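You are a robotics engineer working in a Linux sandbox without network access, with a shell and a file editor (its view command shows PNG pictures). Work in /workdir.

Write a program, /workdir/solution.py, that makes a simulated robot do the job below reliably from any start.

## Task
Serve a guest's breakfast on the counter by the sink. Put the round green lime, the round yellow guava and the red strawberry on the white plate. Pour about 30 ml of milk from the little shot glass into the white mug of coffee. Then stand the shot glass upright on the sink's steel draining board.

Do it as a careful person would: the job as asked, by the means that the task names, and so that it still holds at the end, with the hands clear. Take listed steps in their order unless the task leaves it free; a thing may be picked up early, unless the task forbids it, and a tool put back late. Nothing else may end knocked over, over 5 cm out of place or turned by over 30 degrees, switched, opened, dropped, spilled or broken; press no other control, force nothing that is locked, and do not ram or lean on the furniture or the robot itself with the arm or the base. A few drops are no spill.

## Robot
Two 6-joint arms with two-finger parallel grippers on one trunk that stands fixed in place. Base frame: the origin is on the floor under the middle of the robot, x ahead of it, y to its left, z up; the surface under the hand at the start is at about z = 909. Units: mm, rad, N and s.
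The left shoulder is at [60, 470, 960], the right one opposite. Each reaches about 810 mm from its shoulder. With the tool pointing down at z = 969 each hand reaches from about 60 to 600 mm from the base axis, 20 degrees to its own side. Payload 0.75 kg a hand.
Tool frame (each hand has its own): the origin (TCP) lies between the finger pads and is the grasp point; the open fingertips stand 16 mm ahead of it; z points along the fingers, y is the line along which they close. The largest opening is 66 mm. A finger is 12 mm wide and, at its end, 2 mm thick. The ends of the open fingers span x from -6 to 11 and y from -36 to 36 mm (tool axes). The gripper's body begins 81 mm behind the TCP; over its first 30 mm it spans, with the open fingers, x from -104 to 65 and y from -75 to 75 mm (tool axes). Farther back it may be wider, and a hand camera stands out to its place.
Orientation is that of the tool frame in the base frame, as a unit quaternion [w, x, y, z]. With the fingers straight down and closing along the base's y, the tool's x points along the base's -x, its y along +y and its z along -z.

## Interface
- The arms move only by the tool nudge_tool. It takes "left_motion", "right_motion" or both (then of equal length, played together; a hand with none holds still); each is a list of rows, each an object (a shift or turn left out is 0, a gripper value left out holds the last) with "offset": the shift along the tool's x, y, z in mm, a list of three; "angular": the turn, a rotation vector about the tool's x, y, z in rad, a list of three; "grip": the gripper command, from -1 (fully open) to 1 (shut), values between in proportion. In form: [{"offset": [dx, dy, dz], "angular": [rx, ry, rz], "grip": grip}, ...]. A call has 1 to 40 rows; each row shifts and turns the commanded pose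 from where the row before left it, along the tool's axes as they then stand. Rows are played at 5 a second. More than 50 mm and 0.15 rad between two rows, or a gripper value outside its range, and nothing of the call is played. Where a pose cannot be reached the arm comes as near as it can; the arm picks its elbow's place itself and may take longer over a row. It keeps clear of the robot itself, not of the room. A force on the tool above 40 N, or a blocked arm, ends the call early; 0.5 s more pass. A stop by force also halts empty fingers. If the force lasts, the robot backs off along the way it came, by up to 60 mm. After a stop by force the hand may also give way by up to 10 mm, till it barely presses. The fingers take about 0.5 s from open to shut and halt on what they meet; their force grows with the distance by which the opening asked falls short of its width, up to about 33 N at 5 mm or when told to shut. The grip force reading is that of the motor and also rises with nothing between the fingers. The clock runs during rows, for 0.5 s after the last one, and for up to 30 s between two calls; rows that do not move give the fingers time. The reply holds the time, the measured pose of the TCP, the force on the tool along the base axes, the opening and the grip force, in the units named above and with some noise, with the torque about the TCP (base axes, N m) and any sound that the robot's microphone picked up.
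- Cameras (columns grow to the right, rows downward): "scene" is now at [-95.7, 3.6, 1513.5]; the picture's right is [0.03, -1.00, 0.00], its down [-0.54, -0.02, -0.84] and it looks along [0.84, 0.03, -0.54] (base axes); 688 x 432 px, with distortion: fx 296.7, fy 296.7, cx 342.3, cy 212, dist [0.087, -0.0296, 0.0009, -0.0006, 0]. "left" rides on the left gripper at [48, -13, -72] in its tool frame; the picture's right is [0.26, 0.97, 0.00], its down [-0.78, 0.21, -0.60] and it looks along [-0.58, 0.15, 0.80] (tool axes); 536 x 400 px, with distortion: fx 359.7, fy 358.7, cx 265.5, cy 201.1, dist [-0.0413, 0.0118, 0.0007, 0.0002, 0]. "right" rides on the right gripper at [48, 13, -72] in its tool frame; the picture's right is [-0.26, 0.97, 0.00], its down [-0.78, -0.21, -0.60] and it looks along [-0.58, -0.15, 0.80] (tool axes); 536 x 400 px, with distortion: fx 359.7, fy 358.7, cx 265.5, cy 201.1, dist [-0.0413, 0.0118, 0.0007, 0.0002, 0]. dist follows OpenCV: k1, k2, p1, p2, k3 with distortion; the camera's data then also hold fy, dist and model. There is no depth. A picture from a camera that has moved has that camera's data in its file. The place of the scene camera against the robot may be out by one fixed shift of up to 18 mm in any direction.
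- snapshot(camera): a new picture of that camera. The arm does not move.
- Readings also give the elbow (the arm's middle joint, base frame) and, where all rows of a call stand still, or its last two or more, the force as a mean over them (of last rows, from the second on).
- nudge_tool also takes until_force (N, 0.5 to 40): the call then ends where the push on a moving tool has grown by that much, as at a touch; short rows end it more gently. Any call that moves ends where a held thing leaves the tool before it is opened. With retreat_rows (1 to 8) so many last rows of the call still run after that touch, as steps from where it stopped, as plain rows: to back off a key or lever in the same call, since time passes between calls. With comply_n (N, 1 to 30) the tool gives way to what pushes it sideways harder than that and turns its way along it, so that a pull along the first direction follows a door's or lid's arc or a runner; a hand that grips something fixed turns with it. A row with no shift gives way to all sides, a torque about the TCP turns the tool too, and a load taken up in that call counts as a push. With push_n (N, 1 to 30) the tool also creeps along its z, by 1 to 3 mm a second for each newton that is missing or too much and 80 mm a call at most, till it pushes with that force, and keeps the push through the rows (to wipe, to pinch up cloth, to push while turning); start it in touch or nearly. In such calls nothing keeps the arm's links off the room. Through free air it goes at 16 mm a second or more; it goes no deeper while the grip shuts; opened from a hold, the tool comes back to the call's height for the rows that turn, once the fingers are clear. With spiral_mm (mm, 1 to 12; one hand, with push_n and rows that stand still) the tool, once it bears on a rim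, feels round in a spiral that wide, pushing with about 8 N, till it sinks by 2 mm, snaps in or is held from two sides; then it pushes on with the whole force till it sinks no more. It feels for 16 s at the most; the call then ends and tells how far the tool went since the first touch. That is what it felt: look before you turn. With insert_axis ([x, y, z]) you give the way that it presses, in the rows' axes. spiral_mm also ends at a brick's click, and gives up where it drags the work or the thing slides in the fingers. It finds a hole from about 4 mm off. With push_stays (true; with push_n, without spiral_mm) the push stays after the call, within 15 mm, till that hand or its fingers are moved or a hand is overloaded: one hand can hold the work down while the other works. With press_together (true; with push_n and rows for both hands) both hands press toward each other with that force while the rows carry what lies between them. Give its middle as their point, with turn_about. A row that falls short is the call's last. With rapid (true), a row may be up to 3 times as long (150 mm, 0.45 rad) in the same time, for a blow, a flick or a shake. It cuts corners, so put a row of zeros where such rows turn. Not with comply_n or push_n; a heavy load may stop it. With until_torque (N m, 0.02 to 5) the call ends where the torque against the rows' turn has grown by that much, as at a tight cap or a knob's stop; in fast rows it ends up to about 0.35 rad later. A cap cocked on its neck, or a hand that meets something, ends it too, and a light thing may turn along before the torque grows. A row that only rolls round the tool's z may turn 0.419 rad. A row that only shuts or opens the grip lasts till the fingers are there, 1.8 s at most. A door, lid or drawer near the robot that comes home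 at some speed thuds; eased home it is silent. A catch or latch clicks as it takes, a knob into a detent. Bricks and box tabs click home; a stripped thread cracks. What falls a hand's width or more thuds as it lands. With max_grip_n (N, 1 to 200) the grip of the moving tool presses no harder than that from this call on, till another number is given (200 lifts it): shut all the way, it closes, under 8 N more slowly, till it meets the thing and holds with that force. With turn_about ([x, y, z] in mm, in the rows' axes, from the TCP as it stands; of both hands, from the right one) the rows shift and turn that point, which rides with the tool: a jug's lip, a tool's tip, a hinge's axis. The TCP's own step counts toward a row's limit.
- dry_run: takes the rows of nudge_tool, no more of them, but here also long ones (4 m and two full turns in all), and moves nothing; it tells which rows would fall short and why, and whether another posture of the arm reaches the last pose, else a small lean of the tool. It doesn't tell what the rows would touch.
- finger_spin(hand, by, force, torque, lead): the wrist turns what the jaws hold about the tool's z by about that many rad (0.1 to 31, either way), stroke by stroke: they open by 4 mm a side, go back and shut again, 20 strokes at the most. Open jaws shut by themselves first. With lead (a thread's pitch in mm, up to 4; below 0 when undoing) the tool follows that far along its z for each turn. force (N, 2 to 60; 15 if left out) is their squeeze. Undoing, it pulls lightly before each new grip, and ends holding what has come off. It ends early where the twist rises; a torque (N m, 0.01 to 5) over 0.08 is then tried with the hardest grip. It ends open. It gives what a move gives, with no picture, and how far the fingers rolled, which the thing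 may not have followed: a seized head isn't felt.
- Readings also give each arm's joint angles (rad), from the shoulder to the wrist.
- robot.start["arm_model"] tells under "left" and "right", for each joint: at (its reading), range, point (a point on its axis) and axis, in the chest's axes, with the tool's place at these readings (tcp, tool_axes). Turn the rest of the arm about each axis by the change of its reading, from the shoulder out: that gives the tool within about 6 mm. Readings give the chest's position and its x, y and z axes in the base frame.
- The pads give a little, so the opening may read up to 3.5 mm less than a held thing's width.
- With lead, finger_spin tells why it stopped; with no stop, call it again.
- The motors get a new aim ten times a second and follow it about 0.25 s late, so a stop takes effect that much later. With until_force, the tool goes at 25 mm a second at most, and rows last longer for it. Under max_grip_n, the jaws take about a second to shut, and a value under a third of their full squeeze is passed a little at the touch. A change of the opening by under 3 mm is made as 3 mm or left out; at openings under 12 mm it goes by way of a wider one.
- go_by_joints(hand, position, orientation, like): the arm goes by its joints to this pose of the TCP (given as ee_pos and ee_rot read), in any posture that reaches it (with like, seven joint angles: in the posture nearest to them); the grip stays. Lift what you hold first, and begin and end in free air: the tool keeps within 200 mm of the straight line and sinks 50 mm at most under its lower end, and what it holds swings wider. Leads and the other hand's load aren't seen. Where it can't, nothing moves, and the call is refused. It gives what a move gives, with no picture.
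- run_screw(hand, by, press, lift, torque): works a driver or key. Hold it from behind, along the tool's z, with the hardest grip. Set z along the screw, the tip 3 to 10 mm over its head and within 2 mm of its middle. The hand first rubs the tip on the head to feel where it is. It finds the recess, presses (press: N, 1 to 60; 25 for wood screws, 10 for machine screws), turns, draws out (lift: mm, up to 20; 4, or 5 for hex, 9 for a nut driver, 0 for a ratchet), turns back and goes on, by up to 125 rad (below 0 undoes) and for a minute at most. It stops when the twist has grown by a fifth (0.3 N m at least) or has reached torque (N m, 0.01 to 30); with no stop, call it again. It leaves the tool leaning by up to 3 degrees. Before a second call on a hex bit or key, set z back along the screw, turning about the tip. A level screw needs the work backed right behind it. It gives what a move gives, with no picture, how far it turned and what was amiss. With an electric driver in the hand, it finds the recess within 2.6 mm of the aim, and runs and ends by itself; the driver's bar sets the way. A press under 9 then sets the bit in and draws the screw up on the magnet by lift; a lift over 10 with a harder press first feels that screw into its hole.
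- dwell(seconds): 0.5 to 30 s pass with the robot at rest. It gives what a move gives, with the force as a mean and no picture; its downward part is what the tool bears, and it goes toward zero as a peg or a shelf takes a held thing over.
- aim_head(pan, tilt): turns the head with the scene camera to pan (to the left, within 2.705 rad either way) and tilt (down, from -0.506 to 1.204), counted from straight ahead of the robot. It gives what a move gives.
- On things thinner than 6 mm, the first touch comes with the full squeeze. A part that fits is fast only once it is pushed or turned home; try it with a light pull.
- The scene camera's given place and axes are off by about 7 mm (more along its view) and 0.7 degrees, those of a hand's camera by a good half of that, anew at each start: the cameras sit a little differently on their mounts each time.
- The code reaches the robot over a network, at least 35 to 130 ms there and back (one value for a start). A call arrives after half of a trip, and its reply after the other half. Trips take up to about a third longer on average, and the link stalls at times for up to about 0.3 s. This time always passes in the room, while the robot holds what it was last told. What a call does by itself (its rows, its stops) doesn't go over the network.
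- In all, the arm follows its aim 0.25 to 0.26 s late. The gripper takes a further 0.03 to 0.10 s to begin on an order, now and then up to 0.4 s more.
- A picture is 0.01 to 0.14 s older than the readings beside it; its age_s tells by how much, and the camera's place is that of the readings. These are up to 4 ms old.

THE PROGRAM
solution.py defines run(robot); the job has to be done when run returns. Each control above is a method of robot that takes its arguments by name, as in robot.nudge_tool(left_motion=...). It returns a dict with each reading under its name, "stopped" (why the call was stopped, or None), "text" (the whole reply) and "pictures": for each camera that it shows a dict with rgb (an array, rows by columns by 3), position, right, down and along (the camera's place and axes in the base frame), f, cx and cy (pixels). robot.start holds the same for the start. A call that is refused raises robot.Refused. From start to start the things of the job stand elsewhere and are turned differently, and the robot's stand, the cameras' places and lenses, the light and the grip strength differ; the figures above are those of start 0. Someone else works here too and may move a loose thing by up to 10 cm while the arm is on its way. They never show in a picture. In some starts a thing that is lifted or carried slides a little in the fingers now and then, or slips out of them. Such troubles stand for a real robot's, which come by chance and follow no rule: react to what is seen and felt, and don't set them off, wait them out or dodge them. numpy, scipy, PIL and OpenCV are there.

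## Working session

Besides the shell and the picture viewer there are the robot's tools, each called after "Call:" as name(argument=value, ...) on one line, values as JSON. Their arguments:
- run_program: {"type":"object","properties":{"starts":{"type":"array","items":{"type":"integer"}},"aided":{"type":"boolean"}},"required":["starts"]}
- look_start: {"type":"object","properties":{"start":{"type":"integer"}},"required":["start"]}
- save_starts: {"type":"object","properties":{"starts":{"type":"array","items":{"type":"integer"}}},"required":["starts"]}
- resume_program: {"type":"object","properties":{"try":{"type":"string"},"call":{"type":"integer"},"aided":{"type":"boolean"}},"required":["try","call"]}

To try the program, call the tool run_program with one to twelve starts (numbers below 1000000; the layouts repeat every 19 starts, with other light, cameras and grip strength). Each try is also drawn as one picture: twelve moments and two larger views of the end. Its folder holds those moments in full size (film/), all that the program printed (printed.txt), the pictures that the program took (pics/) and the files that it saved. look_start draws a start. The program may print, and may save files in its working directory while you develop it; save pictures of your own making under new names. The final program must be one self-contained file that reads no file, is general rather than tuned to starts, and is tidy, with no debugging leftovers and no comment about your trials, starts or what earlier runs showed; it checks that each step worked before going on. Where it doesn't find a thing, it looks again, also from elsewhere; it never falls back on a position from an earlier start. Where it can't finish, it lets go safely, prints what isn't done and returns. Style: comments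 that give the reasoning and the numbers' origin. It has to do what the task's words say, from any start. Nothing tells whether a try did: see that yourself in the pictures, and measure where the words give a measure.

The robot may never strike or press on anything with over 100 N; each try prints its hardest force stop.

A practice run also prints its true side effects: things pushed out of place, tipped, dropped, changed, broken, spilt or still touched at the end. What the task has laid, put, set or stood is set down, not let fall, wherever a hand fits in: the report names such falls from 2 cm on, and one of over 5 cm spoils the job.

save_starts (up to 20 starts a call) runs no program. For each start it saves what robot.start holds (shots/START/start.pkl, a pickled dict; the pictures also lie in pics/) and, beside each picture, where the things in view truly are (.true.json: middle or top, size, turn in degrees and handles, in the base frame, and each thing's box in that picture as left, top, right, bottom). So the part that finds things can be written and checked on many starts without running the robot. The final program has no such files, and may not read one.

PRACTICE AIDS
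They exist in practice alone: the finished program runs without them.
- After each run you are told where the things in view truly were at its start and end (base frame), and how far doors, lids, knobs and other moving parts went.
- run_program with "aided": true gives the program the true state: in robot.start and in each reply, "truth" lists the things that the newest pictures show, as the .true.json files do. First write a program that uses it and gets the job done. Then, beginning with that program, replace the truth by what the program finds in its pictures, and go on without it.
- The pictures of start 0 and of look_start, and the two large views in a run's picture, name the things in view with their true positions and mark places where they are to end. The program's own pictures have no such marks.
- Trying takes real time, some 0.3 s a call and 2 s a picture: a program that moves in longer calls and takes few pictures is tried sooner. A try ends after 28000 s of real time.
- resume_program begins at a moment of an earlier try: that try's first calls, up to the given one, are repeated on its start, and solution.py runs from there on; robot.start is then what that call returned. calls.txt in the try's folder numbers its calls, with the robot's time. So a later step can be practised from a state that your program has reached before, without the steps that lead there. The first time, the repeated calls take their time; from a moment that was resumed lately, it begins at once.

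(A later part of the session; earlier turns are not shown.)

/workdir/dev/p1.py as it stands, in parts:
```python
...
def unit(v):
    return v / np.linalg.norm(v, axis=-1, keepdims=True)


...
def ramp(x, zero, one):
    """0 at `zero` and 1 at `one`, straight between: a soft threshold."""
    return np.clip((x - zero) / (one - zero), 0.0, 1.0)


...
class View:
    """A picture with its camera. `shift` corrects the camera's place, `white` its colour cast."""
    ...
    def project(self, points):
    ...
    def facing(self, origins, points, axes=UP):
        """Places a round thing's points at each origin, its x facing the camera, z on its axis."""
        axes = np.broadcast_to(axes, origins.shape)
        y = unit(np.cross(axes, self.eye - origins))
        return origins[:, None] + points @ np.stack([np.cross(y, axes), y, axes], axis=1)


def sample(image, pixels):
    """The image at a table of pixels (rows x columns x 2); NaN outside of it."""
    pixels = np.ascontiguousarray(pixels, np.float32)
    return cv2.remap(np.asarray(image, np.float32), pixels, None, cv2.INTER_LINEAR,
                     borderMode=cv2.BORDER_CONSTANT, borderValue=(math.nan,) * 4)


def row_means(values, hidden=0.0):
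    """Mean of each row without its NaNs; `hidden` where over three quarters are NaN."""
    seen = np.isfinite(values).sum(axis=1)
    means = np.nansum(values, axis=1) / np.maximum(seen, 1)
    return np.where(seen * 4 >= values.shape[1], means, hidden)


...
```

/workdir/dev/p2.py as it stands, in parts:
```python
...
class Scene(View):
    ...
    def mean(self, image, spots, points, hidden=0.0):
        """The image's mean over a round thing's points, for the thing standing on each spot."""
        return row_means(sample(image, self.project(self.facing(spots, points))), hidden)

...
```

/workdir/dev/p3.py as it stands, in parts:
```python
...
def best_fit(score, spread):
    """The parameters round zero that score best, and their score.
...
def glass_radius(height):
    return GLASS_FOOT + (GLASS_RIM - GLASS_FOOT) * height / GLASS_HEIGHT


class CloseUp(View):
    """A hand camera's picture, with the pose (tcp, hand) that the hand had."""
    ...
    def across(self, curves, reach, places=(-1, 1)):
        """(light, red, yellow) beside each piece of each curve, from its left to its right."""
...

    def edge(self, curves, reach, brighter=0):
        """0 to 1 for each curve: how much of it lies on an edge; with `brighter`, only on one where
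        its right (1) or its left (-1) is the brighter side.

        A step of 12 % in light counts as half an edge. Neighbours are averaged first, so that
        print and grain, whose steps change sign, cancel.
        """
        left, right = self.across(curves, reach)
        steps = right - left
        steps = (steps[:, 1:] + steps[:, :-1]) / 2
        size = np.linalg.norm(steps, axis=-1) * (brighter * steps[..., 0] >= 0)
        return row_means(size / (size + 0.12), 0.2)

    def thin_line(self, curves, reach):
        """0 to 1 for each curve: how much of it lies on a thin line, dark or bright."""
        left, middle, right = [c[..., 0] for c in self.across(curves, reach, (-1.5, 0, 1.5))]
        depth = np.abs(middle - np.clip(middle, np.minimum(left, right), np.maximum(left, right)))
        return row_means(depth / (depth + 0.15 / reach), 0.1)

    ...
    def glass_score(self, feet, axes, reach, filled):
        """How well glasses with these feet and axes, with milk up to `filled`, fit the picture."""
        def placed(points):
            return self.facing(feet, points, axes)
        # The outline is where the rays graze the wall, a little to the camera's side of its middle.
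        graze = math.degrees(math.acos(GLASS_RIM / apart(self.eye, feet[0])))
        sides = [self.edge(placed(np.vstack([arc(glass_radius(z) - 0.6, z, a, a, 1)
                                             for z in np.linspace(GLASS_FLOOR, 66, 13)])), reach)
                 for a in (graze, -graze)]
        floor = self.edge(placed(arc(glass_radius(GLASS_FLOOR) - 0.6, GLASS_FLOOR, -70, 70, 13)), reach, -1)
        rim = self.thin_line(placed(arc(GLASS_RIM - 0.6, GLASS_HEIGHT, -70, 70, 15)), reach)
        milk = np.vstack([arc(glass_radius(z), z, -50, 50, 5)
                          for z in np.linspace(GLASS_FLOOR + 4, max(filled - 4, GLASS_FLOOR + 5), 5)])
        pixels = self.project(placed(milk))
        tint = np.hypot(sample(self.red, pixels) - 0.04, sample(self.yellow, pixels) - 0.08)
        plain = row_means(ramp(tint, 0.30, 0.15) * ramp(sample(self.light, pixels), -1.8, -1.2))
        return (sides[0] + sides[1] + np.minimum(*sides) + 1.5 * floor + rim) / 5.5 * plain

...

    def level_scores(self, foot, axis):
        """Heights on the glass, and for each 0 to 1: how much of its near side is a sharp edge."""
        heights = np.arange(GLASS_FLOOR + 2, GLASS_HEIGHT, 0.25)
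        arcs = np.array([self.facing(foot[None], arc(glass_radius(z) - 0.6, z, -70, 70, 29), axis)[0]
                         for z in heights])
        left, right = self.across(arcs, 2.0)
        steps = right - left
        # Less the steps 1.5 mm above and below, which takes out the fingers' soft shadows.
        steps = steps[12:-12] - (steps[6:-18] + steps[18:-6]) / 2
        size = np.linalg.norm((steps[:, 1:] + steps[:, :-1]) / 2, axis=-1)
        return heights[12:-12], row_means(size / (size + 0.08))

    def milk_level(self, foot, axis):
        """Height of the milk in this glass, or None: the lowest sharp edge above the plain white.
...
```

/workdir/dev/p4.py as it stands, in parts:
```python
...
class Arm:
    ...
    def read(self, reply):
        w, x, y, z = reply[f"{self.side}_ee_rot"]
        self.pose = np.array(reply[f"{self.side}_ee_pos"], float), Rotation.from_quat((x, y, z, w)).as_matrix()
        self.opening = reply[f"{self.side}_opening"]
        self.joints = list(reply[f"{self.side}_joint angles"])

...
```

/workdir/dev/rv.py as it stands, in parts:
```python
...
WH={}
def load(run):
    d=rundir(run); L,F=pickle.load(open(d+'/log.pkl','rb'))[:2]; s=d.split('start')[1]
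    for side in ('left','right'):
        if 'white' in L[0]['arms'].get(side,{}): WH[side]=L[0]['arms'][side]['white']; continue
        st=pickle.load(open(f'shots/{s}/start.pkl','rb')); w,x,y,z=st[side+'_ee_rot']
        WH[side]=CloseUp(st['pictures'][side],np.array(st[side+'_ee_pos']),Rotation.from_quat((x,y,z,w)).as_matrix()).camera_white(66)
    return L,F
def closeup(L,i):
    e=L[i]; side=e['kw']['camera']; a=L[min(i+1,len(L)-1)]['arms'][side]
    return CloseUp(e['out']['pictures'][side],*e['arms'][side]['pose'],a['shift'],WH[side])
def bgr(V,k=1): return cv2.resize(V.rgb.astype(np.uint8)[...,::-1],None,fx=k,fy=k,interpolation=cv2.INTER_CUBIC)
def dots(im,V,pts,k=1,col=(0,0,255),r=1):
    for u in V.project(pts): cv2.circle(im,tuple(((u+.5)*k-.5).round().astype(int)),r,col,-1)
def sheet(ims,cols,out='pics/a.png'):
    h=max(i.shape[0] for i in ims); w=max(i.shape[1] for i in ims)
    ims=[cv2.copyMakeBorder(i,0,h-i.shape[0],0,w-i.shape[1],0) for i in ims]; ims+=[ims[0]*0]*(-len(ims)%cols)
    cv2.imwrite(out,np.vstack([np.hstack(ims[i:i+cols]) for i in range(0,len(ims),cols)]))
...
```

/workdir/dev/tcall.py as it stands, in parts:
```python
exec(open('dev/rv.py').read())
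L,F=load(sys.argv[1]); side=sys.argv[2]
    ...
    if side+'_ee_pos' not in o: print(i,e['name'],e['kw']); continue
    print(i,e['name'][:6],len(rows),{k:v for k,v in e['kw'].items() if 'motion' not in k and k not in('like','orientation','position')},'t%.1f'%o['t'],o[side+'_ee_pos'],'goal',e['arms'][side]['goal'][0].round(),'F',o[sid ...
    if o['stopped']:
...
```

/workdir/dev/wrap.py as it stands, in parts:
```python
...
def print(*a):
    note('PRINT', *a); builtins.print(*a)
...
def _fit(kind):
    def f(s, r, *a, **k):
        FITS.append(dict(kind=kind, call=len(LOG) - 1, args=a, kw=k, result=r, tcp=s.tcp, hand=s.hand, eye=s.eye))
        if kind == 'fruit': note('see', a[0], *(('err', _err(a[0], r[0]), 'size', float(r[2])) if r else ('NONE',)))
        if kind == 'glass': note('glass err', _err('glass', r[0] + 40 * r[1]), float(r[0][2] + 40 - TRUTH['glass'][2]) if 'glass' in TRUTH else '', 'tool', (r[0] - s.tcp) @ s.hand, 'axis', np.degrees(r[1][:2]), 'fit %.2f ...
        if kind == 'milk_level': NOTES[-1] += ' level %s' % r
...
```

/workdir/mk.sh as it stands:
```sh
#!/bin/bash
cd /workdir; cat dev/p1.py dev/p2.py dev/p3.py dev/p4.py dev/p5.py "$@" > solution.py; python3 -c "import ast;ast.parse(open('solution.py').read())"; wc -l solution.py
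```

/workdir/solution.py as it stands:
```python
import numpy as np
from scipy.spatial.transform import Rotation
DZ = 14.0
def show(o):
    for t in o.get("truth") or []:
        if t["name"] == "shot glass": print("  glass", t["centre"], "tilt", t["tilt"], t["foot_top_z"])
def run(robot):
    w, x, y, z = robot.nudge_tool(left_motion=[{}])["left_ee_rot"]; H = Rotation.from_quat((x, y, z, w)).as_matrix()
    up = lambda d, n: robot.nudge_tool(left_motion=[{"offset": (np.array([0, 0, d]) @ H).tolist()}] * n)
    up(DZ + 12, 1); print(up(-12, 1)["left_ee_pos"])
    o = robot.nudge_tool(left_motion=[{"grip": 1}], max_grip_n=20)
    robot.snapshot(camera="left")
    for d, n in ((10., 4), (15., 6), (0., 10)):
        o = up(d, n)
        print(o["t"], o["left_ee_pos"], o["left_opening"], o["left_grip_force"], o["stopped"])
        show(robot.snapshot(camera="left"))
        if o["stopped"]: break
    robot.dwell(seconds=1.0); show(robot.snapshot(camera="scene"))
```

View /workdir/pics/a.png

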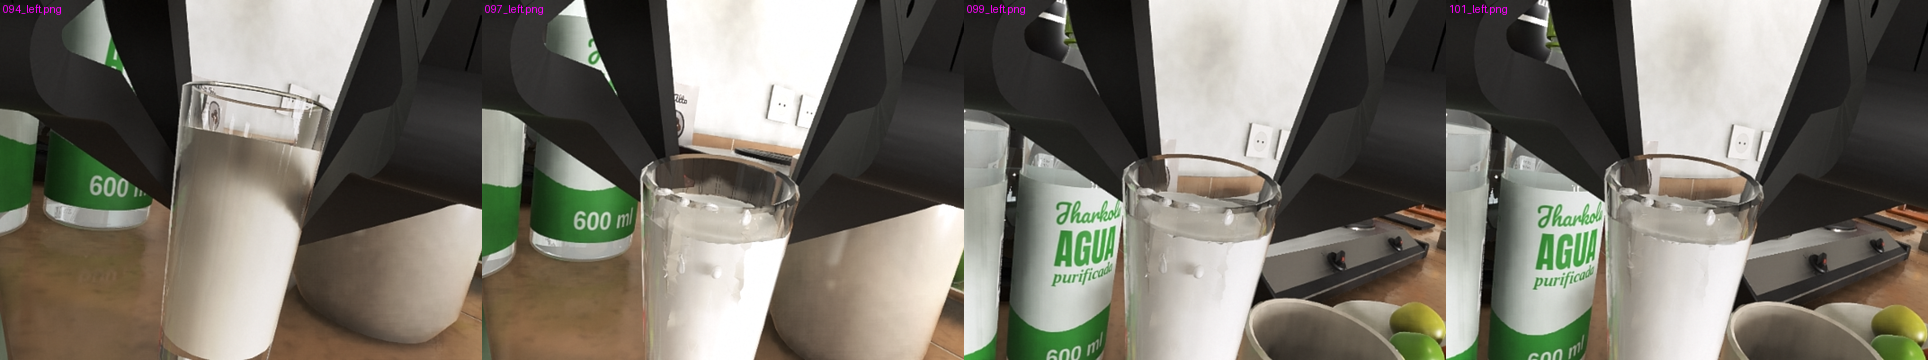

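```bash
cd /workdir && python3 - <<'E'
p=open('dev/p3.py').read()
a=p.index("    def edge(self"); b=p.index("    def thin_line")
p=p[:a]+'''    def edge(self, curves, reach, brighter=0):
        """0 to 1 for each curve: how much of it lies on an edge; with `brighter`, only on one where
        its right (1) or its left (-1) is the brighter side.

        A step of 12 % in light counts as half an edge. Neighbours are averaged first, so that
        print and grain, whose steps change sign, cancel. Outside the picture a curve counts half.
        """
        left, right = self.across(curves, reach)
        steps = right - left
        steps = (steps[:, 1:] + steps[:, :-1]) / 2
        size = np.linalg.norm(steps, axis=-1) * (brighter * steps[..., 0] >= 0)
        return np.nan_to_num(size / (size + 0.12), nan=0.45).mean(axis=1)

'''+p[b:]
a=p.index("        rim = self.thin_line"); b=p.index("    def level_scores")
p=p[:a]+'''        near, far = [self.thin_line(placed(arc(GLASS_RIM - 0.6, GLASS_HEIGHT, a - 70, a + 70, 15)), reach)
                     for a in (0, 180)]
        milk = np.vstack([arc(glass_radius(z), z, -50, 50, 5)
                          for z in np.linspace(GLASS_FLOOR + 4, max(filled - 4, GLASS_FLOOR + 5), 5)])
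        pixels = self.project(placed(milk))
        tint = np.hypot(sample(self.red, pixels) - 0.04, sample(self.yellow, pixels) - 0.08)
        plain = row_means(ramp(tint, 0.30, 0.15) * ramp(sample(self.light, pixels), -1.8, -1.2), 0.95)
        return (sides[0] + sides[1] + np.minimum(*sides) + 1.5 * floor + near + 0.7 * far) / 6.2 * plain

    def glass(self, foot, axis, spread, filled):
        """Foot, axis and score of the best fitting glass near this one.

        `spread` is how far it may lie ahead, aside and along its axis (mm), and by how much it may
        be tipped ahead and aside (rad), about the TCP: the hand is off, or the glass swings in it.
        """
        ahead = unit(np.cross(self.hand[:, 1], axis))
        frame = np.stack([ahead, np.cross(axis, ahead), axis])

        def poses(trials):
            tips = Rotation.from_rotvec(trials[:, 3:] @ frame[[1, 0]])
            return self.tcp + tips.apply(foot - self.tcp + trials[:, :3] @ frame), tips.apply(axis)
        best, value = best_fit(lambda trials, reach: self.glass_score(*poses(trials), reach, filled), spread)
        feet, axes = poses(best[None])
        return feet[0], axes[0], value

'''+p[b:]
open('dev/p3.py','w').write(p)
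E
cat runs/011_start5/pics/097_left.json | head -c 700; echo
cat > dev/tslid.py <<'E'
exec(open('dev/rv.py').read())
L,F=load('8.5'); V0=closeup(L,74); P0=L[74]['out']['pictures']['left']; tcp0,H0=L[74]['arms']['left']['pose']; mount=((np.array(P0['position'])-tcp0)@H0,H0.T@View(P0).axes); sh=L[75]['arms']['left']['shift']
def frompng(f):
    j=json.load(open(f.replace('.png','.json'))); P=dict(P0); P.update({k:j[k] for k in('position','right','down','along')}); P['rgb']=cv2.imread(f)[...,::-1]
    V=View(P); H=V.axes@mount[1].T; return CloseUp(P,V.eye-H@mount[0],H,sh,WH['left'])
ims=[]; foot=np.array([42.1,0.2,36.0]); axis=unit(np.array([-.707,0,-.707]))
for f in sorted(glob.glob('runs/011_start5/pics/*left.png'))[-4:]+sorted(glob.glob('runs/009_start5/pics/*left.png'))[-2:-1]:
    V=frompng(f); im=bgr(V)
    for sp,col in (((1.2,1,4,.05,.03),(0,0,255)),((4,1,14,.25,.03),(255,0,0))):
        t0=time.time(); g,a,fit=V.glass(V.tcp+V.hand@foot,V.hand@axis,sp,50.)
        print(f[-12:],((g-V.tcp)@V.hand).round(1),'tilt %.1f'%math.degrees(math.acos(a[2])),'mid',(g+40*a).round(),'fit %.2f'%fit,V.milk_level(g,a),'%.1fs'%(time.time()-t0))
        for z in (GLASS_FLOOR,40,GLASS_HEIGHT): dots(im,V,V.facing(g[None],arc(glass_radius(z)-0.6,z,n=16),a)[0],1,col,2)
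    ims.append(im[::-1,::-1][:,100:450])
sheet(ims,5)
E
python3 dev/tslid.py
```

```text
{"position": [306.4, 147.7, 1015.5], "right": [0.6215, 0.7638, -0.1745], "down": [0.2632, 0.0063, 0.9647], "along": [0.738, -0.6454, -0.1971], "f": 359.7, "cx": 265.5, "cy": 201.1, "fy": 358.7, "dist": [-0.0413, 0.0118, 0.0007, 0.0002, 0], "model": "radial", "age_s": 0.033}
094_left.png [43.1  0.1 34. ] tilt 0.9 mid [370.  94. 957.] fit 0.57 69.75 0.2s
094_left.png [43.2  0.  33.8] tilt 0.4 mid [370.  95. 957.] fit 0.58 69.75 0.2s
097_left.png [47.5 -1.4 32.7] tilt 5.6 mid [365.  97. 979.] fit 0.37 57.25 0.2s
097_left.png [55.5 -2.4 42.3] tilt 6.5 mid [366.  96. 966.] fit 0.43 60.0 0.2s
099_left.png [45.6 -2.4 39.9] tilt 1.7 mid [ 369.   93. 1065.] fit 0.34 52.25 0.2s
099_left.png [53.7 -1.1 50.7] tilt 7.2 mid [ 367.   98. 1051.] fit 0.54 71.75 0.2s
101_left.png [48.7 -1.4 32.4] tilt 8.2 mid [ 368.   95. 1069.] fit 0.37 56.5 0.2s
101_left.png [51.2 -0.8 53.1] tilt 11.3 mid [ 368.   97. 1052.] fit 0.55 74.75 0.2s
094_left.png [44.5 -1.1 37.5] tilt 2.0 mid [369.  95. 985.] fit 0.33 55.5 0.2s
094_left.png [50.8 -0.7 33.5] tilt 10.7 mid [368.  96. 983.] fit 0.38 53.5 0.2s
```

View /workdir/pics/a.png

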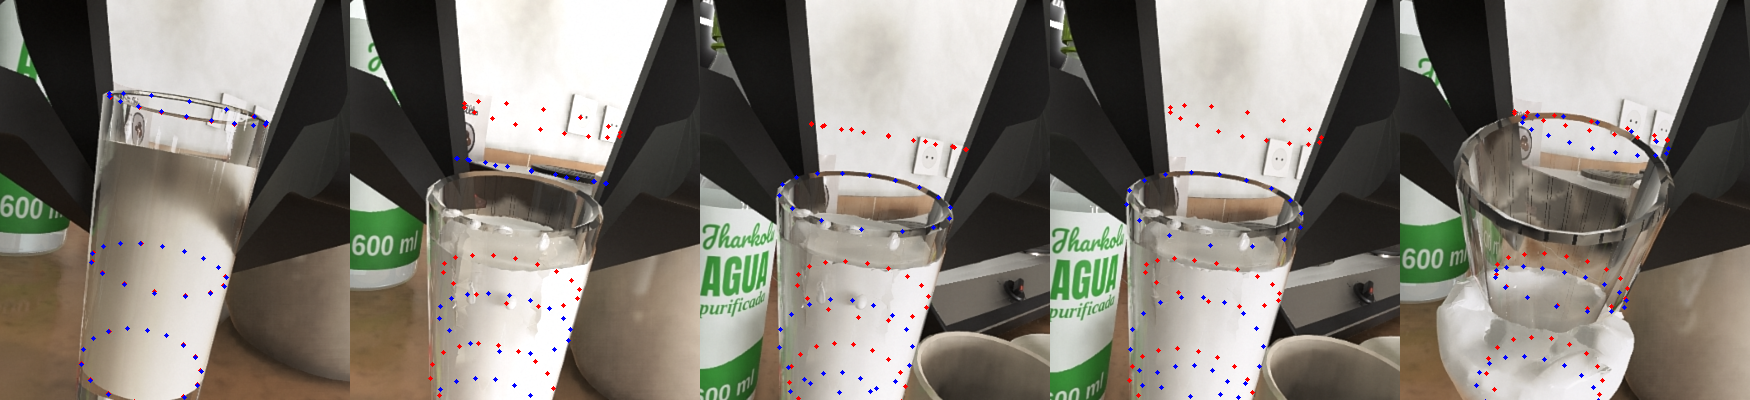

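```bash
cd /workdir; ls dev runs; cat mk.sh; wc -l dev/p*.py; cat dev/p1.py
```

```text
dev:
camchk.py
col.py
crop.py
e1.py
e2.py
e3.py
e4.py
e5.py
handchk.py
lag.py
lib0.py
mont.py
ovl.py
p1.py
p2.py
p3.py
p4.py
p5.py
rv.py
t2.py
t3.py
t4.py
t5.py
t6.py
t7.py
tcall.py
thand.py
thold.py
tk.py
tlag.py
topt.py
tplan.py
tscene.py
tset.py
tslid.py
twb.py
vglass.py
vlevel.py
vz.py
wrap.py
x_cal.py

runs:
002_start0
003_start0
004_start0
005_start0
006_start1
007_start2
007_start3
007_start4
007_start9
008_start5
008_start6
008_start7
008_start8
009_start5
010_start5
011_start5
#!/bin/bash
cd /workdir; cat dev/p1.py dev/p2.py dev/p3.py dev/p4.py dev/p5.py "$@" > solution.py; python3 -c "import ast;ast.parse(open('solution.py').read())"; wc -l solution.py
  180 dev/p1.py
  249 dev/p2.py
  167 dev/p3.py
  267 dev/p4.py
  604 dev/p5.py
 1467 total
"""Serve breakfast: fruit on the plate, 30 ml of milk in the coffee, glass on the draining board.

The scene camera finds things to within a centimetre or two. The hand cameras then measure them
against the fingers, from close by, where the few degrees that a hand is off no longer count.
The right hand moves the fruit; the left hand pours in steps and reads the milk's level between.
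Units: mm, ml, N and rad, in the base frame unless said otherwise.
"""
import math

import cv2
import numpy as np
from scipy.optimize import brentq
from scipy.spatial.transform import Rotation

# ---------------------------------------------------------------------------------------------
# The things' measured sizes. Heights count from the counter.

COUNTER = 923.0                       # height of the counter and of the draining board
UP = np.array([0.0, 0.0, 1.0])
FRUITS = {                            # length, width, height
    "lime": (45.0, 39.0, 41.0),
    "guava": (50.0, 44.0, 46.0),
    "strawberry": (37.0, 29.0, 29.0),
}
PLATE_RADIUS, PLATE_HEIGHT = 94.5, 23.0
PLATE_SEEMS = 98.6                    # its radius to a true scene camera, with blur and shadow
PLATE_FLAT, PLATE_FLOOR = 52.0, 8.0                      # its flat middle: radius, height
MUG_RADIUS, MUG_BORE, MUG_HEIGHT = 40.0, 36.0, 88.0      # outer and inner radius, height
HANDLE_REACH, HANDLE_TOP = 78.0, 78.0                    # from the mug's axis; height
BOTTLE_RADIUS, BOTTLE_HEIGHT = 33.0, 243.0
GLASS_HEIGHT, GLASS_RIM, GLASS_FOOT = 80.0, 20.0, 16.5   # outer radii at the rim and the foot
GLASS_FLOOR = 12.0                    # the milk begins above the thick foot
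GLASS_WALL = 3.1                      # from the bore: half way up, 1 mm of level is 0.77 ml
BOARD_FROM_CORNER = (125.0, 100.0)    # the board's middle, from the steel's front right corner
CLUTTER_HEIGHT = 70.0                 # the hot plate, the tallest thing round the fruit

# The outline of a fingertip as the hand camera sees it: (x, y beyond the pad's face, z), tool axes.
FINGERTIP = np.array([(11.2, 9.3, 0.0), (8.4, 0.0, 16.0), (-1.6, 0.0, 16.0), (-4.6, 0.0, 0.0)])
FINGER_FACE = np.array([(8.0, 3.0, 5.0), (0.0, 1.0, 8.0), (0.0, 1.0, -15.0), (10.0, 4.0, -15.0)])
FINGER_GREY = np.array([1.05, 1.0, 0.92])     # its colour, as the mean of many cameras sees it
WHITE = np.full(3, 225.0)                     # a lit white wall in a well exposed picture


class Trouble(Exception):
    """A step did not work as meant; whoever catches this looks again or gives up."""


# ---------------------------------------------------------------------------------------------
# Geometry

def unit(v):
    return v / np.linalg.norm(v, axis=-1, keepdims=True)


def turn(rotvec):
    return Rotation.from_rotvec(rotvec).as_matrix()


def turn_of(matrix):
    return Rotation.from_matrix(matrix).as_rotvec()


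def level(heading):
    """The level unit vector with this heading."""
    return np.array([math.cos(heading), math.sin(heading), 0.0])


def heading_of(v):
    return math.atan2(v[1], v[0])


def apart(a, b):
    """Distance as seen from above."""
    return math.hypot(a[0] - b[0], a[1] - b[1])


def on_counter(xy, height=0.0):
    return np.array([xy[0], xy[1], COUNTER + height])


def tool_axes(heading, pitch):
    """Fingers along the heading and pitched down, closing level, with the camera underneath."""
    z = math.cos(pitch) * level(heading) - math.sin(pitch) * UP
    y = np.cross(UP, level(heading))
    return np.stack([np.cross(y, z), y, z], axis=1)


def arc(radius, height, start=-180.0, stop=180.0, n=24):
    """Points on a level circle; the angles are degrees from x, which faces the camera."""
    a = np.radians(np.linspace(start, stop, n, endpoint=stop - start < 360))
    return np.stack([radius * np.cos(a), radius * np.sin(a), np.full(n, float(height))], axis=1)


def line(a, b, n):
    return np.linspace(np.array(a, float), np.array(b, float), n)


def ramp(x, zero, one):
    """0 at `zero` and 1 at `one`, straight between: a soft threshold."""
    return np.clip((x - zero) / (one - zero), 0.0, 1.0)


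# ---------------------------------------------------------------------------------------------
# Pictures

class View:
    """A picture with its camera. `shift` corrects the camera's place, `white` its colour cast."""

    def __init__(self, picture, shift=0.0, white=WHITE):
        self.rgb = np.asarray(picture["rgb"], np.float32)
        self.eye = np.array(picture["position"], float) + shift
        self.axes = np.stack([picture["right"], picture["down"], picture["along"]], axis=1)
        self.matrix = np.array([[picture["f"], 0, picture["cx"]],
                                [0, picture.get("fy", picture["f"]), picture["cy"]], [0, 0, 1.0]])
        self.dist = np.array(picture.get("dist", np.zeros(5)), float)
        self.set_white(white)

    def set_white(self, white):
        """Colour as logarithms against white, which shade and exposure leave nearly alone."""
        smooth = cv2.GaussianBlur(self.rgb, (0, 0), 0.6)
        r, g, b = np.moveaxis(np.log((smooth + 4) / (white + 4)).astype(np.float32), -1, 0)
        self.red, self.yellow, self.light = r - g, g - b, g

    def project(self, points):
        q = (points - self.eye) @ self.axes
        depth = np.maximum(q[..., 2], 1.0)
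        x, y = q[..., 0] / depth, q[..., 1] / depth
        k1, k2, p1, p2, k3 = self.dist
        rr = np.minimum(x * x + y * y, 2.2)      # the lens model folds back beyond the corners
        gain = 1 + rr * (k1 + rr * (k2 + rr * k3))
        u = x * gain + 2 * p1 * x * y + p2 * (rr + 2 * x * x)
        v = y * gain + 2 * p2 * x * y + p1 * (rr + 2 * y * y)
        return np.stack([u, v], axis=-1) * self.matrix[[0, 1], [0, 1]] + self.matrix[:2, 2]

    def rays(self, pixels):
        flat = cv2.undistortPoints(np.array(pixels, float).reshape(-1, 1, 2), self.matrix, self.dist)
        return unit(np.c_[flat.reshape(-1, 2), np.ones(len(flat))] @ self.axes.T)

    def at_height(self, ray, z):
        return self.eye + ray * (z - self.eye[2]) / min(ray[2], -1e-3)

    def outline(self, points, grow=0):
        """Mask of the convex outline of these points."""
        mask = np.zeros(self.light.shape, np.uint8)
        hull = cv2.convexHull(np.clip(self.project(points), -5000, 5000).round().astype(np.int32))
        cv2.fillConvexPoly(mask, hull, 1)
        return cv2.dilate(mask, np.ones((2 * grow + 1,) * 2, np.uint8)) > 0

    def facing(self, origins, points, axes=UP):
        """Places a round thing's points at each origin, its x facing the camera, z on its axis."""
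        axes = np.broadcast_to(axes, origins.shape)
        y = unit(np.cross(axes, self.eye - origins))
        return origins[:, None] + points @ np.stack([np.cross(y, axes), y, axes], axis=1)


def sample(image, pixels):
    """The image at a table of pixels (rows x columns x 2); NaN outside of it."""
    pixels = np.ascontiguousarray(pixels, np.float32)
    return cv2.remap(np.asarray(image, np.float32), pixels, None, cv2.INTER_LINEAR,
                     borderMode=cv2.BORDER_CONSTANT, borderValue=(math.nan,) * 4)


def row_means(values, hidden=0.0):
    """Mean of each row without its NaNs; `hidden` where over three quarters are NaN."""
    seen = np.isfinite(values).sum(axis=1)
    means = np.nansum(values, axis=1) / np.maximum(seen, 1)
    return np.where(seen * 4 >= values.shape[1], means, hidden)


def best_on_grid(score, x_range, y_range, step):
    """The point of the counter that scores best, by a coarse grid and a fine one round its best."""
    for _ in range(2):
        xs, ys = np.meshgrid(np.arange(*x_range, step), np.arange(*y_range, step))
        spots = np.stack([xs.ravel(), ys.ravel(), np.full(xs.size, COUNTER)], axis=1)
        scores = np.concatenate([score(part) for part in np.array_split(spots, len(spots) // 4000 + 1)])
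        best = spots[np.argmax(scores)]
        x_range, y_range = [(c - 1.5 * step, c + 1.5 * step) for c in best[:2]]
        step /= 6
    return best, float(scores.max())
```

```bash
cd /workdir; cat dev/p2.py
```

```text
# ---------------------------------------------------------------------------------------------
# Finding things in the scene camera's picture
#
# Against the white wall, (red, yellow) of View.set_white measure: tile (0.25, 0.29), china, milk
# and steel (0.02, 0.03 to 0.10), lime (-0.34, 1.08), guava (0.04, 0.98), strawberry (1.2, 0.23),
# bottle caps (-0.13, 1.07). The thresholds lie about half way between these.

WORK_X, WORK_Y = (200.0, 760.0), (-800.0, 520.0)     # the part of the counter the arms reach


def fruit_colour(view, name):
    if name == "strawberry":
        return (view.red > 0.62) & (view.light + view.red > -1.3)
    ripe = (view.yellow > 0.66) & (view.light > -1.3)
    if name == "lime":
        return ripe & (view.red < -0.11) & (view.red > -0.75)
    return ripe & (view.red >= -0.11) & (view.red < 0.2)


def blobs(mask, least):
    """Outlines of the mask's patches, without specks and threads."""
    mask = cv2.morphologyEx(mask.astype(np.uint8), cv2.MORPH_OPEN, np.ones((least, least), np.uint8))
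    return [c[:, 0] for c in cv2.findContours(mask, cv2.RETR_EXTERNAL, cv2.CHAIN_APPROX_NONE)[0]]


def cylinder_points(foot, radius, height):
    return foot + np.vstack([arc(radius, 0.0), arc(radius, height)])


class Scene(View):
    """A picture of the counter from afar, balanced on the wall behind it unless `white` is given.

    `hidden` are balls (x, y, z, radius) that fill a hand which stands in the picture.
    """

    def __init__(self, picture, shift=0.0, hidden=(), white=None):
        super().__init__(picture, shift)
        self.set_white(self.wall_colour() if white is None else white)
        tint = np.maximum(np.abs(self.red - 0.02), np.abs(self.yellow - 0.05))
        self.grey = ramp(tint, 0.20, 0.07)
        self.white = self.grey * ramp(self.light, -0.85, -0.35)
        self.dark = ramp(self.light, -0.7, -1.2)
        self.tile = ramp(self.red, 0.08, 0.20) * ramp(self.red, 0.6, 0.45) * ramp(self.yellow, 0.7, 0.55)
        for *middle, radius in hidden:
            cube = middle + (radius + 4) * np.vstack([arc(1, 0, n=8), UP, -UP])
            covered = self.outline(cube)
            self.white[covered] = self.dark[covered] = self.tile[covered] = np.nan

    def wall_colour(self):
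        """The brighter half of the wall above the splashback: the rest is shadows and things."""
        wall = np.array([line((900, -600, z), (900, 600, z), 60) for z in range(1050, 1200, 15)])
        colours = sample(self.rgb, self.project(wall)).reshape(-1, 3)
        colours = colours[np.isfinite(colours[:, 0])]
        brightness = colours.sum(axis=1)
        return np.median(colours[brightness >= np.median(brightness)], axis=0)

    def mean(self, image, spots, points, hidden=0.0):
        """The image's mean over a round thing's points, for the thing standing on each spot."""
        return row_means(sample(image, self.project(self.facing(spots, points))), hidden)

    def fruit(self, name):
        """Middle of the patch with the fruit's colour, size and roundness, or None."""
        length, width, height = FRUITS[name]
        best, least = None, 1.0
        for outline in blobs(fruit_colour(self, name), 3):
            rays = self.rays(outline)
            mean_ray = unit(rays.mean(axis=0))
            middle = self.at_height(mean_ray, COUNTER + height / 2)
            if not (WORK_X[0] - 40 < middle[0] < WORK_X[1] and WORK_Y[0] < middle[1] < WORK_Y[1]):
                continue
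            side = unit(np.cross(mean_ray, UP))
            flat = rays @ np.stack([side, np.cross(mean_ray, side)], axis=1)
            flat = (flat * np.linalg.norm(middle - self.eye)).astype(np.float32)
            # The outline runs through the edge pixels' middles: one pixel, 2.5 mm, is missing.
            short, long = np.sort(cv2.minAreaRect(flat)[1]) + 2.5
            fill = cv2.contourArea(flat) / max(cv2.contourArea(cv2.convexHull(flat)), 1.0)
            # Smaller is forgiven sooner than larger: another fruit may hide a part of this one.
            misfit = (max((long - length) / 14, (width - long) / 16, 0) ** 2
                      + max((short - length) / 10, (width - short) / 22, 0) ** 2
                      + max(0.9 - fill, 0) ** 2 / 0.3 ** 2)
            if name != "strawberry":      # the sponge's yellow side carries a dark green pad
                ring = middle + 0.8 * length * (arc(1, 0)[:, :1] * side + arc(1, 0)[:, 1:2] * np.cross(mean_ray, side))
                pad = (self.red < -0.2) & (self.yellow < 0.55) & (self.light < -0.6)
                misfit += 6 * row_means(sample(pad, self.project(ring[None])))[0]
            if misfit < least:
                best, least = middle, misfit
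        return best

    def plate(self, front):
        """Foot of the white disc with tile all round it, behind the counter's front edge, or None."""
        # The gap between the rings allows for 6 % of scale, from an error in the camera's height.
        inside = np.vstack([arc(PLATE_RADIUS - 9, PLATE_HEIGHT - 3, n=32), arc(70, 14)])
        outside = np.vstack([arc(PLATE_RADIUS + d, PLATE_HEIGHT - 3, n=32) for d in (6, 14)])
        spot, score = best_on_grid(
            lambda s: self.mean(self.white, s, inside) - self.mean(self.white, s, outside, 1.0)
            + 0.5 * self.mean(self.tile, s, outside), (min(front, WORK_X[1] - 50), WORK_X[1]), WORK_Y, 9.0)
        return spot if score > 0.7 else None

    def plate_rim(self, foot):
        """The plate's foot and seeming radius, from where the white ends along 72 spokes."""
        radii, spokes = np.arange(75.0, 120.0, 0.5), arc(1, 0, n=72)
        pixels = self.project(foot + PLATE_HEIGHT * UP + spokes[:, None] * radii[:, None])
        whiteness = sample(self.light - 2 * self.red - self.yellow, pixels) + 0 * sample(self.white, pixels)
        slope = np.gradient(cv2.GaussianBlur(whiteness, (9, 1), 2), axis=1)
        seen = np.isfinite(slope).all(axis=1)
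        if seen.sum() < 30:
            return foot, PLATE_SEEMS
        ends, terms = radii[slope[seen].argmin(axis=1)], np.c_[np.ones(72), spokes[:, :2]][seen]
        weights = np.ones(len(ends))
        for _ in range(6):                # spokes that end on a fruit or a shadow count less
            fit = np.linalg.lstsq(terms * weights[:, None], ends * weights, rcond=None)[0]
            weights = 1 / np.hypot(1, (ends - terms @ fit) / 4)
        return foot + (fit[1], fit[2], 0.0), fit[0]

    def mug(self):
        """Foot of the white cylinder with dark coffee behind the near side of its rim, or None."""
        wall = np.vstack([arc(MUG_RADIUS - 1, z, -65, 65, 7) for z in (18, 38, 58, 80)])
        coffee = np.vstack([arc(MUG_BORE - 6, MUG_HEIGHT, -55, 55, 7), arc(18, MUG_HEIGHT, -60, 60, 4)])
        rim = arc(MUG_RADIUS - 2, MUG_HEIGHT)
        beside = np.vstack([line((0, s * 45, 20), (0, s * 45, 85), 6) for s in (-1, 1)]
                           + [arc(44, 0, -50, 50, 8)])
        spot, score = best_on_grid(
            lambda s: self.mean(self.white, s, wall) + self.mean(self.dark, s, coffee)
            + 0.5 * self.mean(self.white, s, rim) - self.mean(self.white, s, beside, 1.0),
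            WORK_X, WORK_Y, 7.0)
        return spot if score > 1.5 else None

    def handle(self, mug):
        """Headings where the handle may stick out: all where no bare tile shows in its place."""
        loop = np.array([(58, 0, 71), (68, 0, 62), (72, 0, 48), (68, 0, 34), (58, 0, 24)], float)
        headings = np.radians(np.arange(0, 360, 10))
        points = np.array([mug + loop @ turn(h * UP).T for h in headings])
        return headings[row_means(sample(self.white, self.project(points))) > 0.45]

    def bottles(self):
        """Feet of the bottles: a yellow-green cap with a white and green label right under it."""
        cap = ramp(self.yellow, 0.5, 0.85) * ramp(self.red, 0.1, 0.0) * ramp(self.light, -1.2, -0.8)
        label = np.maximum(self.white, ramp(self.red, -0.05, -0.25))
        top = np.vstack([arc(13, BOTTLE_HEIGHT - 3, n=12), arc(15, BOTTLE_HEIGHT - 13, -70, 70, 6)])
        body = np.vstack([arc(BOTTLE_RADIUS - 3, z, -70, 70, 5) for z in range(20, 150, 20)])
        found = []
        while len(found) < 4:
            def score(spots):
                free = np.ones(len(spots))
                for other in found:
                    free *= np.linalg.norm(spots - other, axis=1) > 1.6 * BOTTLE_RADIUS
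                return free * self.mean(cap, spots, top) * self.mean(label, spots, body)
            spot, value = best_on_grid(score, (WORK_X[0], 860), WORK_Y, 9.0)
            if value < 0.4:
                break
            found.append(spot)
        return found

    def glass(self, mug, others):
        """Foot of the small white body that stands out from all round it, or None.

        `others` are (foot, radius) of things where the glass cannot stand. The mug may hide a part.
        """
        milky = np.clip(self.light, -1.2, 0.0) - 0.7 * (1 - self.grey)
        hidden = milky.copy()
        if mug is not None:
            hidden[self.outline(cylinder_points(mug, MUG_RADIUS, MUG_HEIGHT), 1)] = np.nan
        body = np.vstack([arc(14, z, -50, 50, 4) for z in (17, 28, 39, 50)] + [arc(8, 62, n=4)])
        left, right = [line((0, s * 21, 15), (0, s * 24, 65), 7) for s in (1, -1)]
        below, above = arc(18, 4, -45, 45, 6), arc(22, 76, 135, 225, 6)

        def score(spots):
            values = sample(hidden, self.project(self.facing(spots, body)))
            inner = row_means(values, -2.0)
            spread = row_means(np.abs(values - inner[:, None]))
            gaps = np.array([np.minimum(inner - self.mean(hidden, spots, part, -0.9), 1.0)
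                             for part in (left, right, below, above)])
            total = gaps.mean(axis=0) + 0.5 * gaps[:2].min(axis=0) - 2 * spread + 0.5 * inner
            for foot, radius in others:
                total -= 2.0 * (np.linalg.norm(spots - foot, axis=1) < radius + 12)
            return total
        spot, value = best_on_grid(score, WORK_X, (-350.0, WORK_Y[1]), 5.0)
        return spot - 4 * level(heading_of(spot - self.eye)) if value > 0.35 else None

    def board(self, in_front):
        """Middle of the draining board, from the corner where the sink's steel meets the tiles.

        `in_front` are (foot, radius, height) of things that may hide the steel's edges.
        """
        tile = self.tile.copy()
        for thing in in_front:
            tile[self.outline(cylinder_points(*thing), 3)] = np.nan

        def edges(d):     # points d inside the steel's front edge and its right edge
            return line((d, 5, 0), (d, 330, 0), 24), line((5, d, 0), (150, d, 0), 24)

        def score(spots):
            steps = [sample(tile, self.project(spots[:, None] + outer))
                     - sample(tile, self.project(spots[:, None] + inner))
                     for outer, inner in zip(edges(-6.0), edges(6.0))]
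            # Just outside the corner, where both edges would run on, there is no steel any more.
            beyond = np.vstack([line((6, -8, 0), (6, -60, 0), 6), line((25, -8, 0), (25, -60, 0), 6)])
            steel = 1 - row_means(sample(tile, self.project(spots[:, None] + beyond)), 1.0)
            return (row_means(steps[0]) + row_means(steps[1], 0.4)) / 2 - 0.5 * steel
        corner, value = best_on_grid(score, WORK_X, (-100.0, WORK_Y[1]), 6.0)
        return corner + (*BOARD_FROM_CORNER, 0.0) if value > 0.35 else None

    def clutter(self, known):
        """Distance from each 4 mm cell of the counter to where anything but tile shows.

        `known` are (foot, radius, height) of things that are reckoned with by their own shapes.
        """
        other = (self.red < 0.14) | (self.yellow > 0.66) | (self.red > 0.62) | (self.light < -1.7)
        for thing in known:
            other &= ~self.outline(cylinder_points(*thing), 2)
        xs, ys = np.meshgrid(np.arange(*WORK_X, 4.0), np.arange(*WORK_Y, 4.0), indexing="ij")
        cells = sample(other, self.project(np.stack([xs, ys, np.full(xs.shape, COUNTER)], axis=-1))) > 0.5
        cells = cv2.morphologyEx(cells.astype(np.uint8), cv2.MORPH_OPEN, np.ones((4, 4), np.uint8))
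        return 4.0 * cv2.distanceTransform(1 - cells, cv2.DIST_L2, 5)

    def things(self, not_glass=()):
        """Feet of all the things of the job that show, by name, and the board's middle.

        `not_glass` are spots where a closer look has shown that the glass is not.
        """
        found = {"mug": self.mug()}
        in_front = [(found["mug"], MUG_RADIUS, MUG_HEIGHT)] if found["mug"] is not None else []
        board = self.board(in_front)
        found["plate"] = self.plate(WORK_X[0] if board is None else board[0] - BOARD_FROM_CORNER[0])
        # A bottle's white label looks like a glass that stands behind the bottle.
        taken = [(foot + behind * level(heading_of(foot - self.eye)), BOTTLE_RADIUS)
                 for foot in self.bottles() for behind in (0, 50, 100)]
        taken += [thing[:2] for thing in in_front] + [(spot, GLASS_RIM) for spot in not_glass]
        if found["plate"] is not None:
            found["plate"] = self.plate_rim(found["plate"])[0]
            taken.append((found["plate"], PLATE_RADIUS))
        found["glass"] = self.glass(found["mug"], taken)
        if found["glass"] is not None:
            board = self.board(in_front + [(found["glass"], GLASS_RIM, GLASS_HEIGHT)])
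        found["board"] = board
        return {**{name: foot for name, foot in found.items() if foot is not None},
                **self.fruits(found["plate"])}

    def fruits(self, plate):
        """Feet of the fruits that show, by name. One that lies on the plate is that much higher."""
        found = {}
        for name in FRUITS:
            middle = self.fruit(name)
            if middle is not None:
                if plate is not None and apart(middle, plate) < PLATE_RADIUS:
                    middle = self.at_height(unit(middle - self.eye), middle[2] + PLATE_FLOOR)
                found[name] = on_counter(middle)
        return found
```

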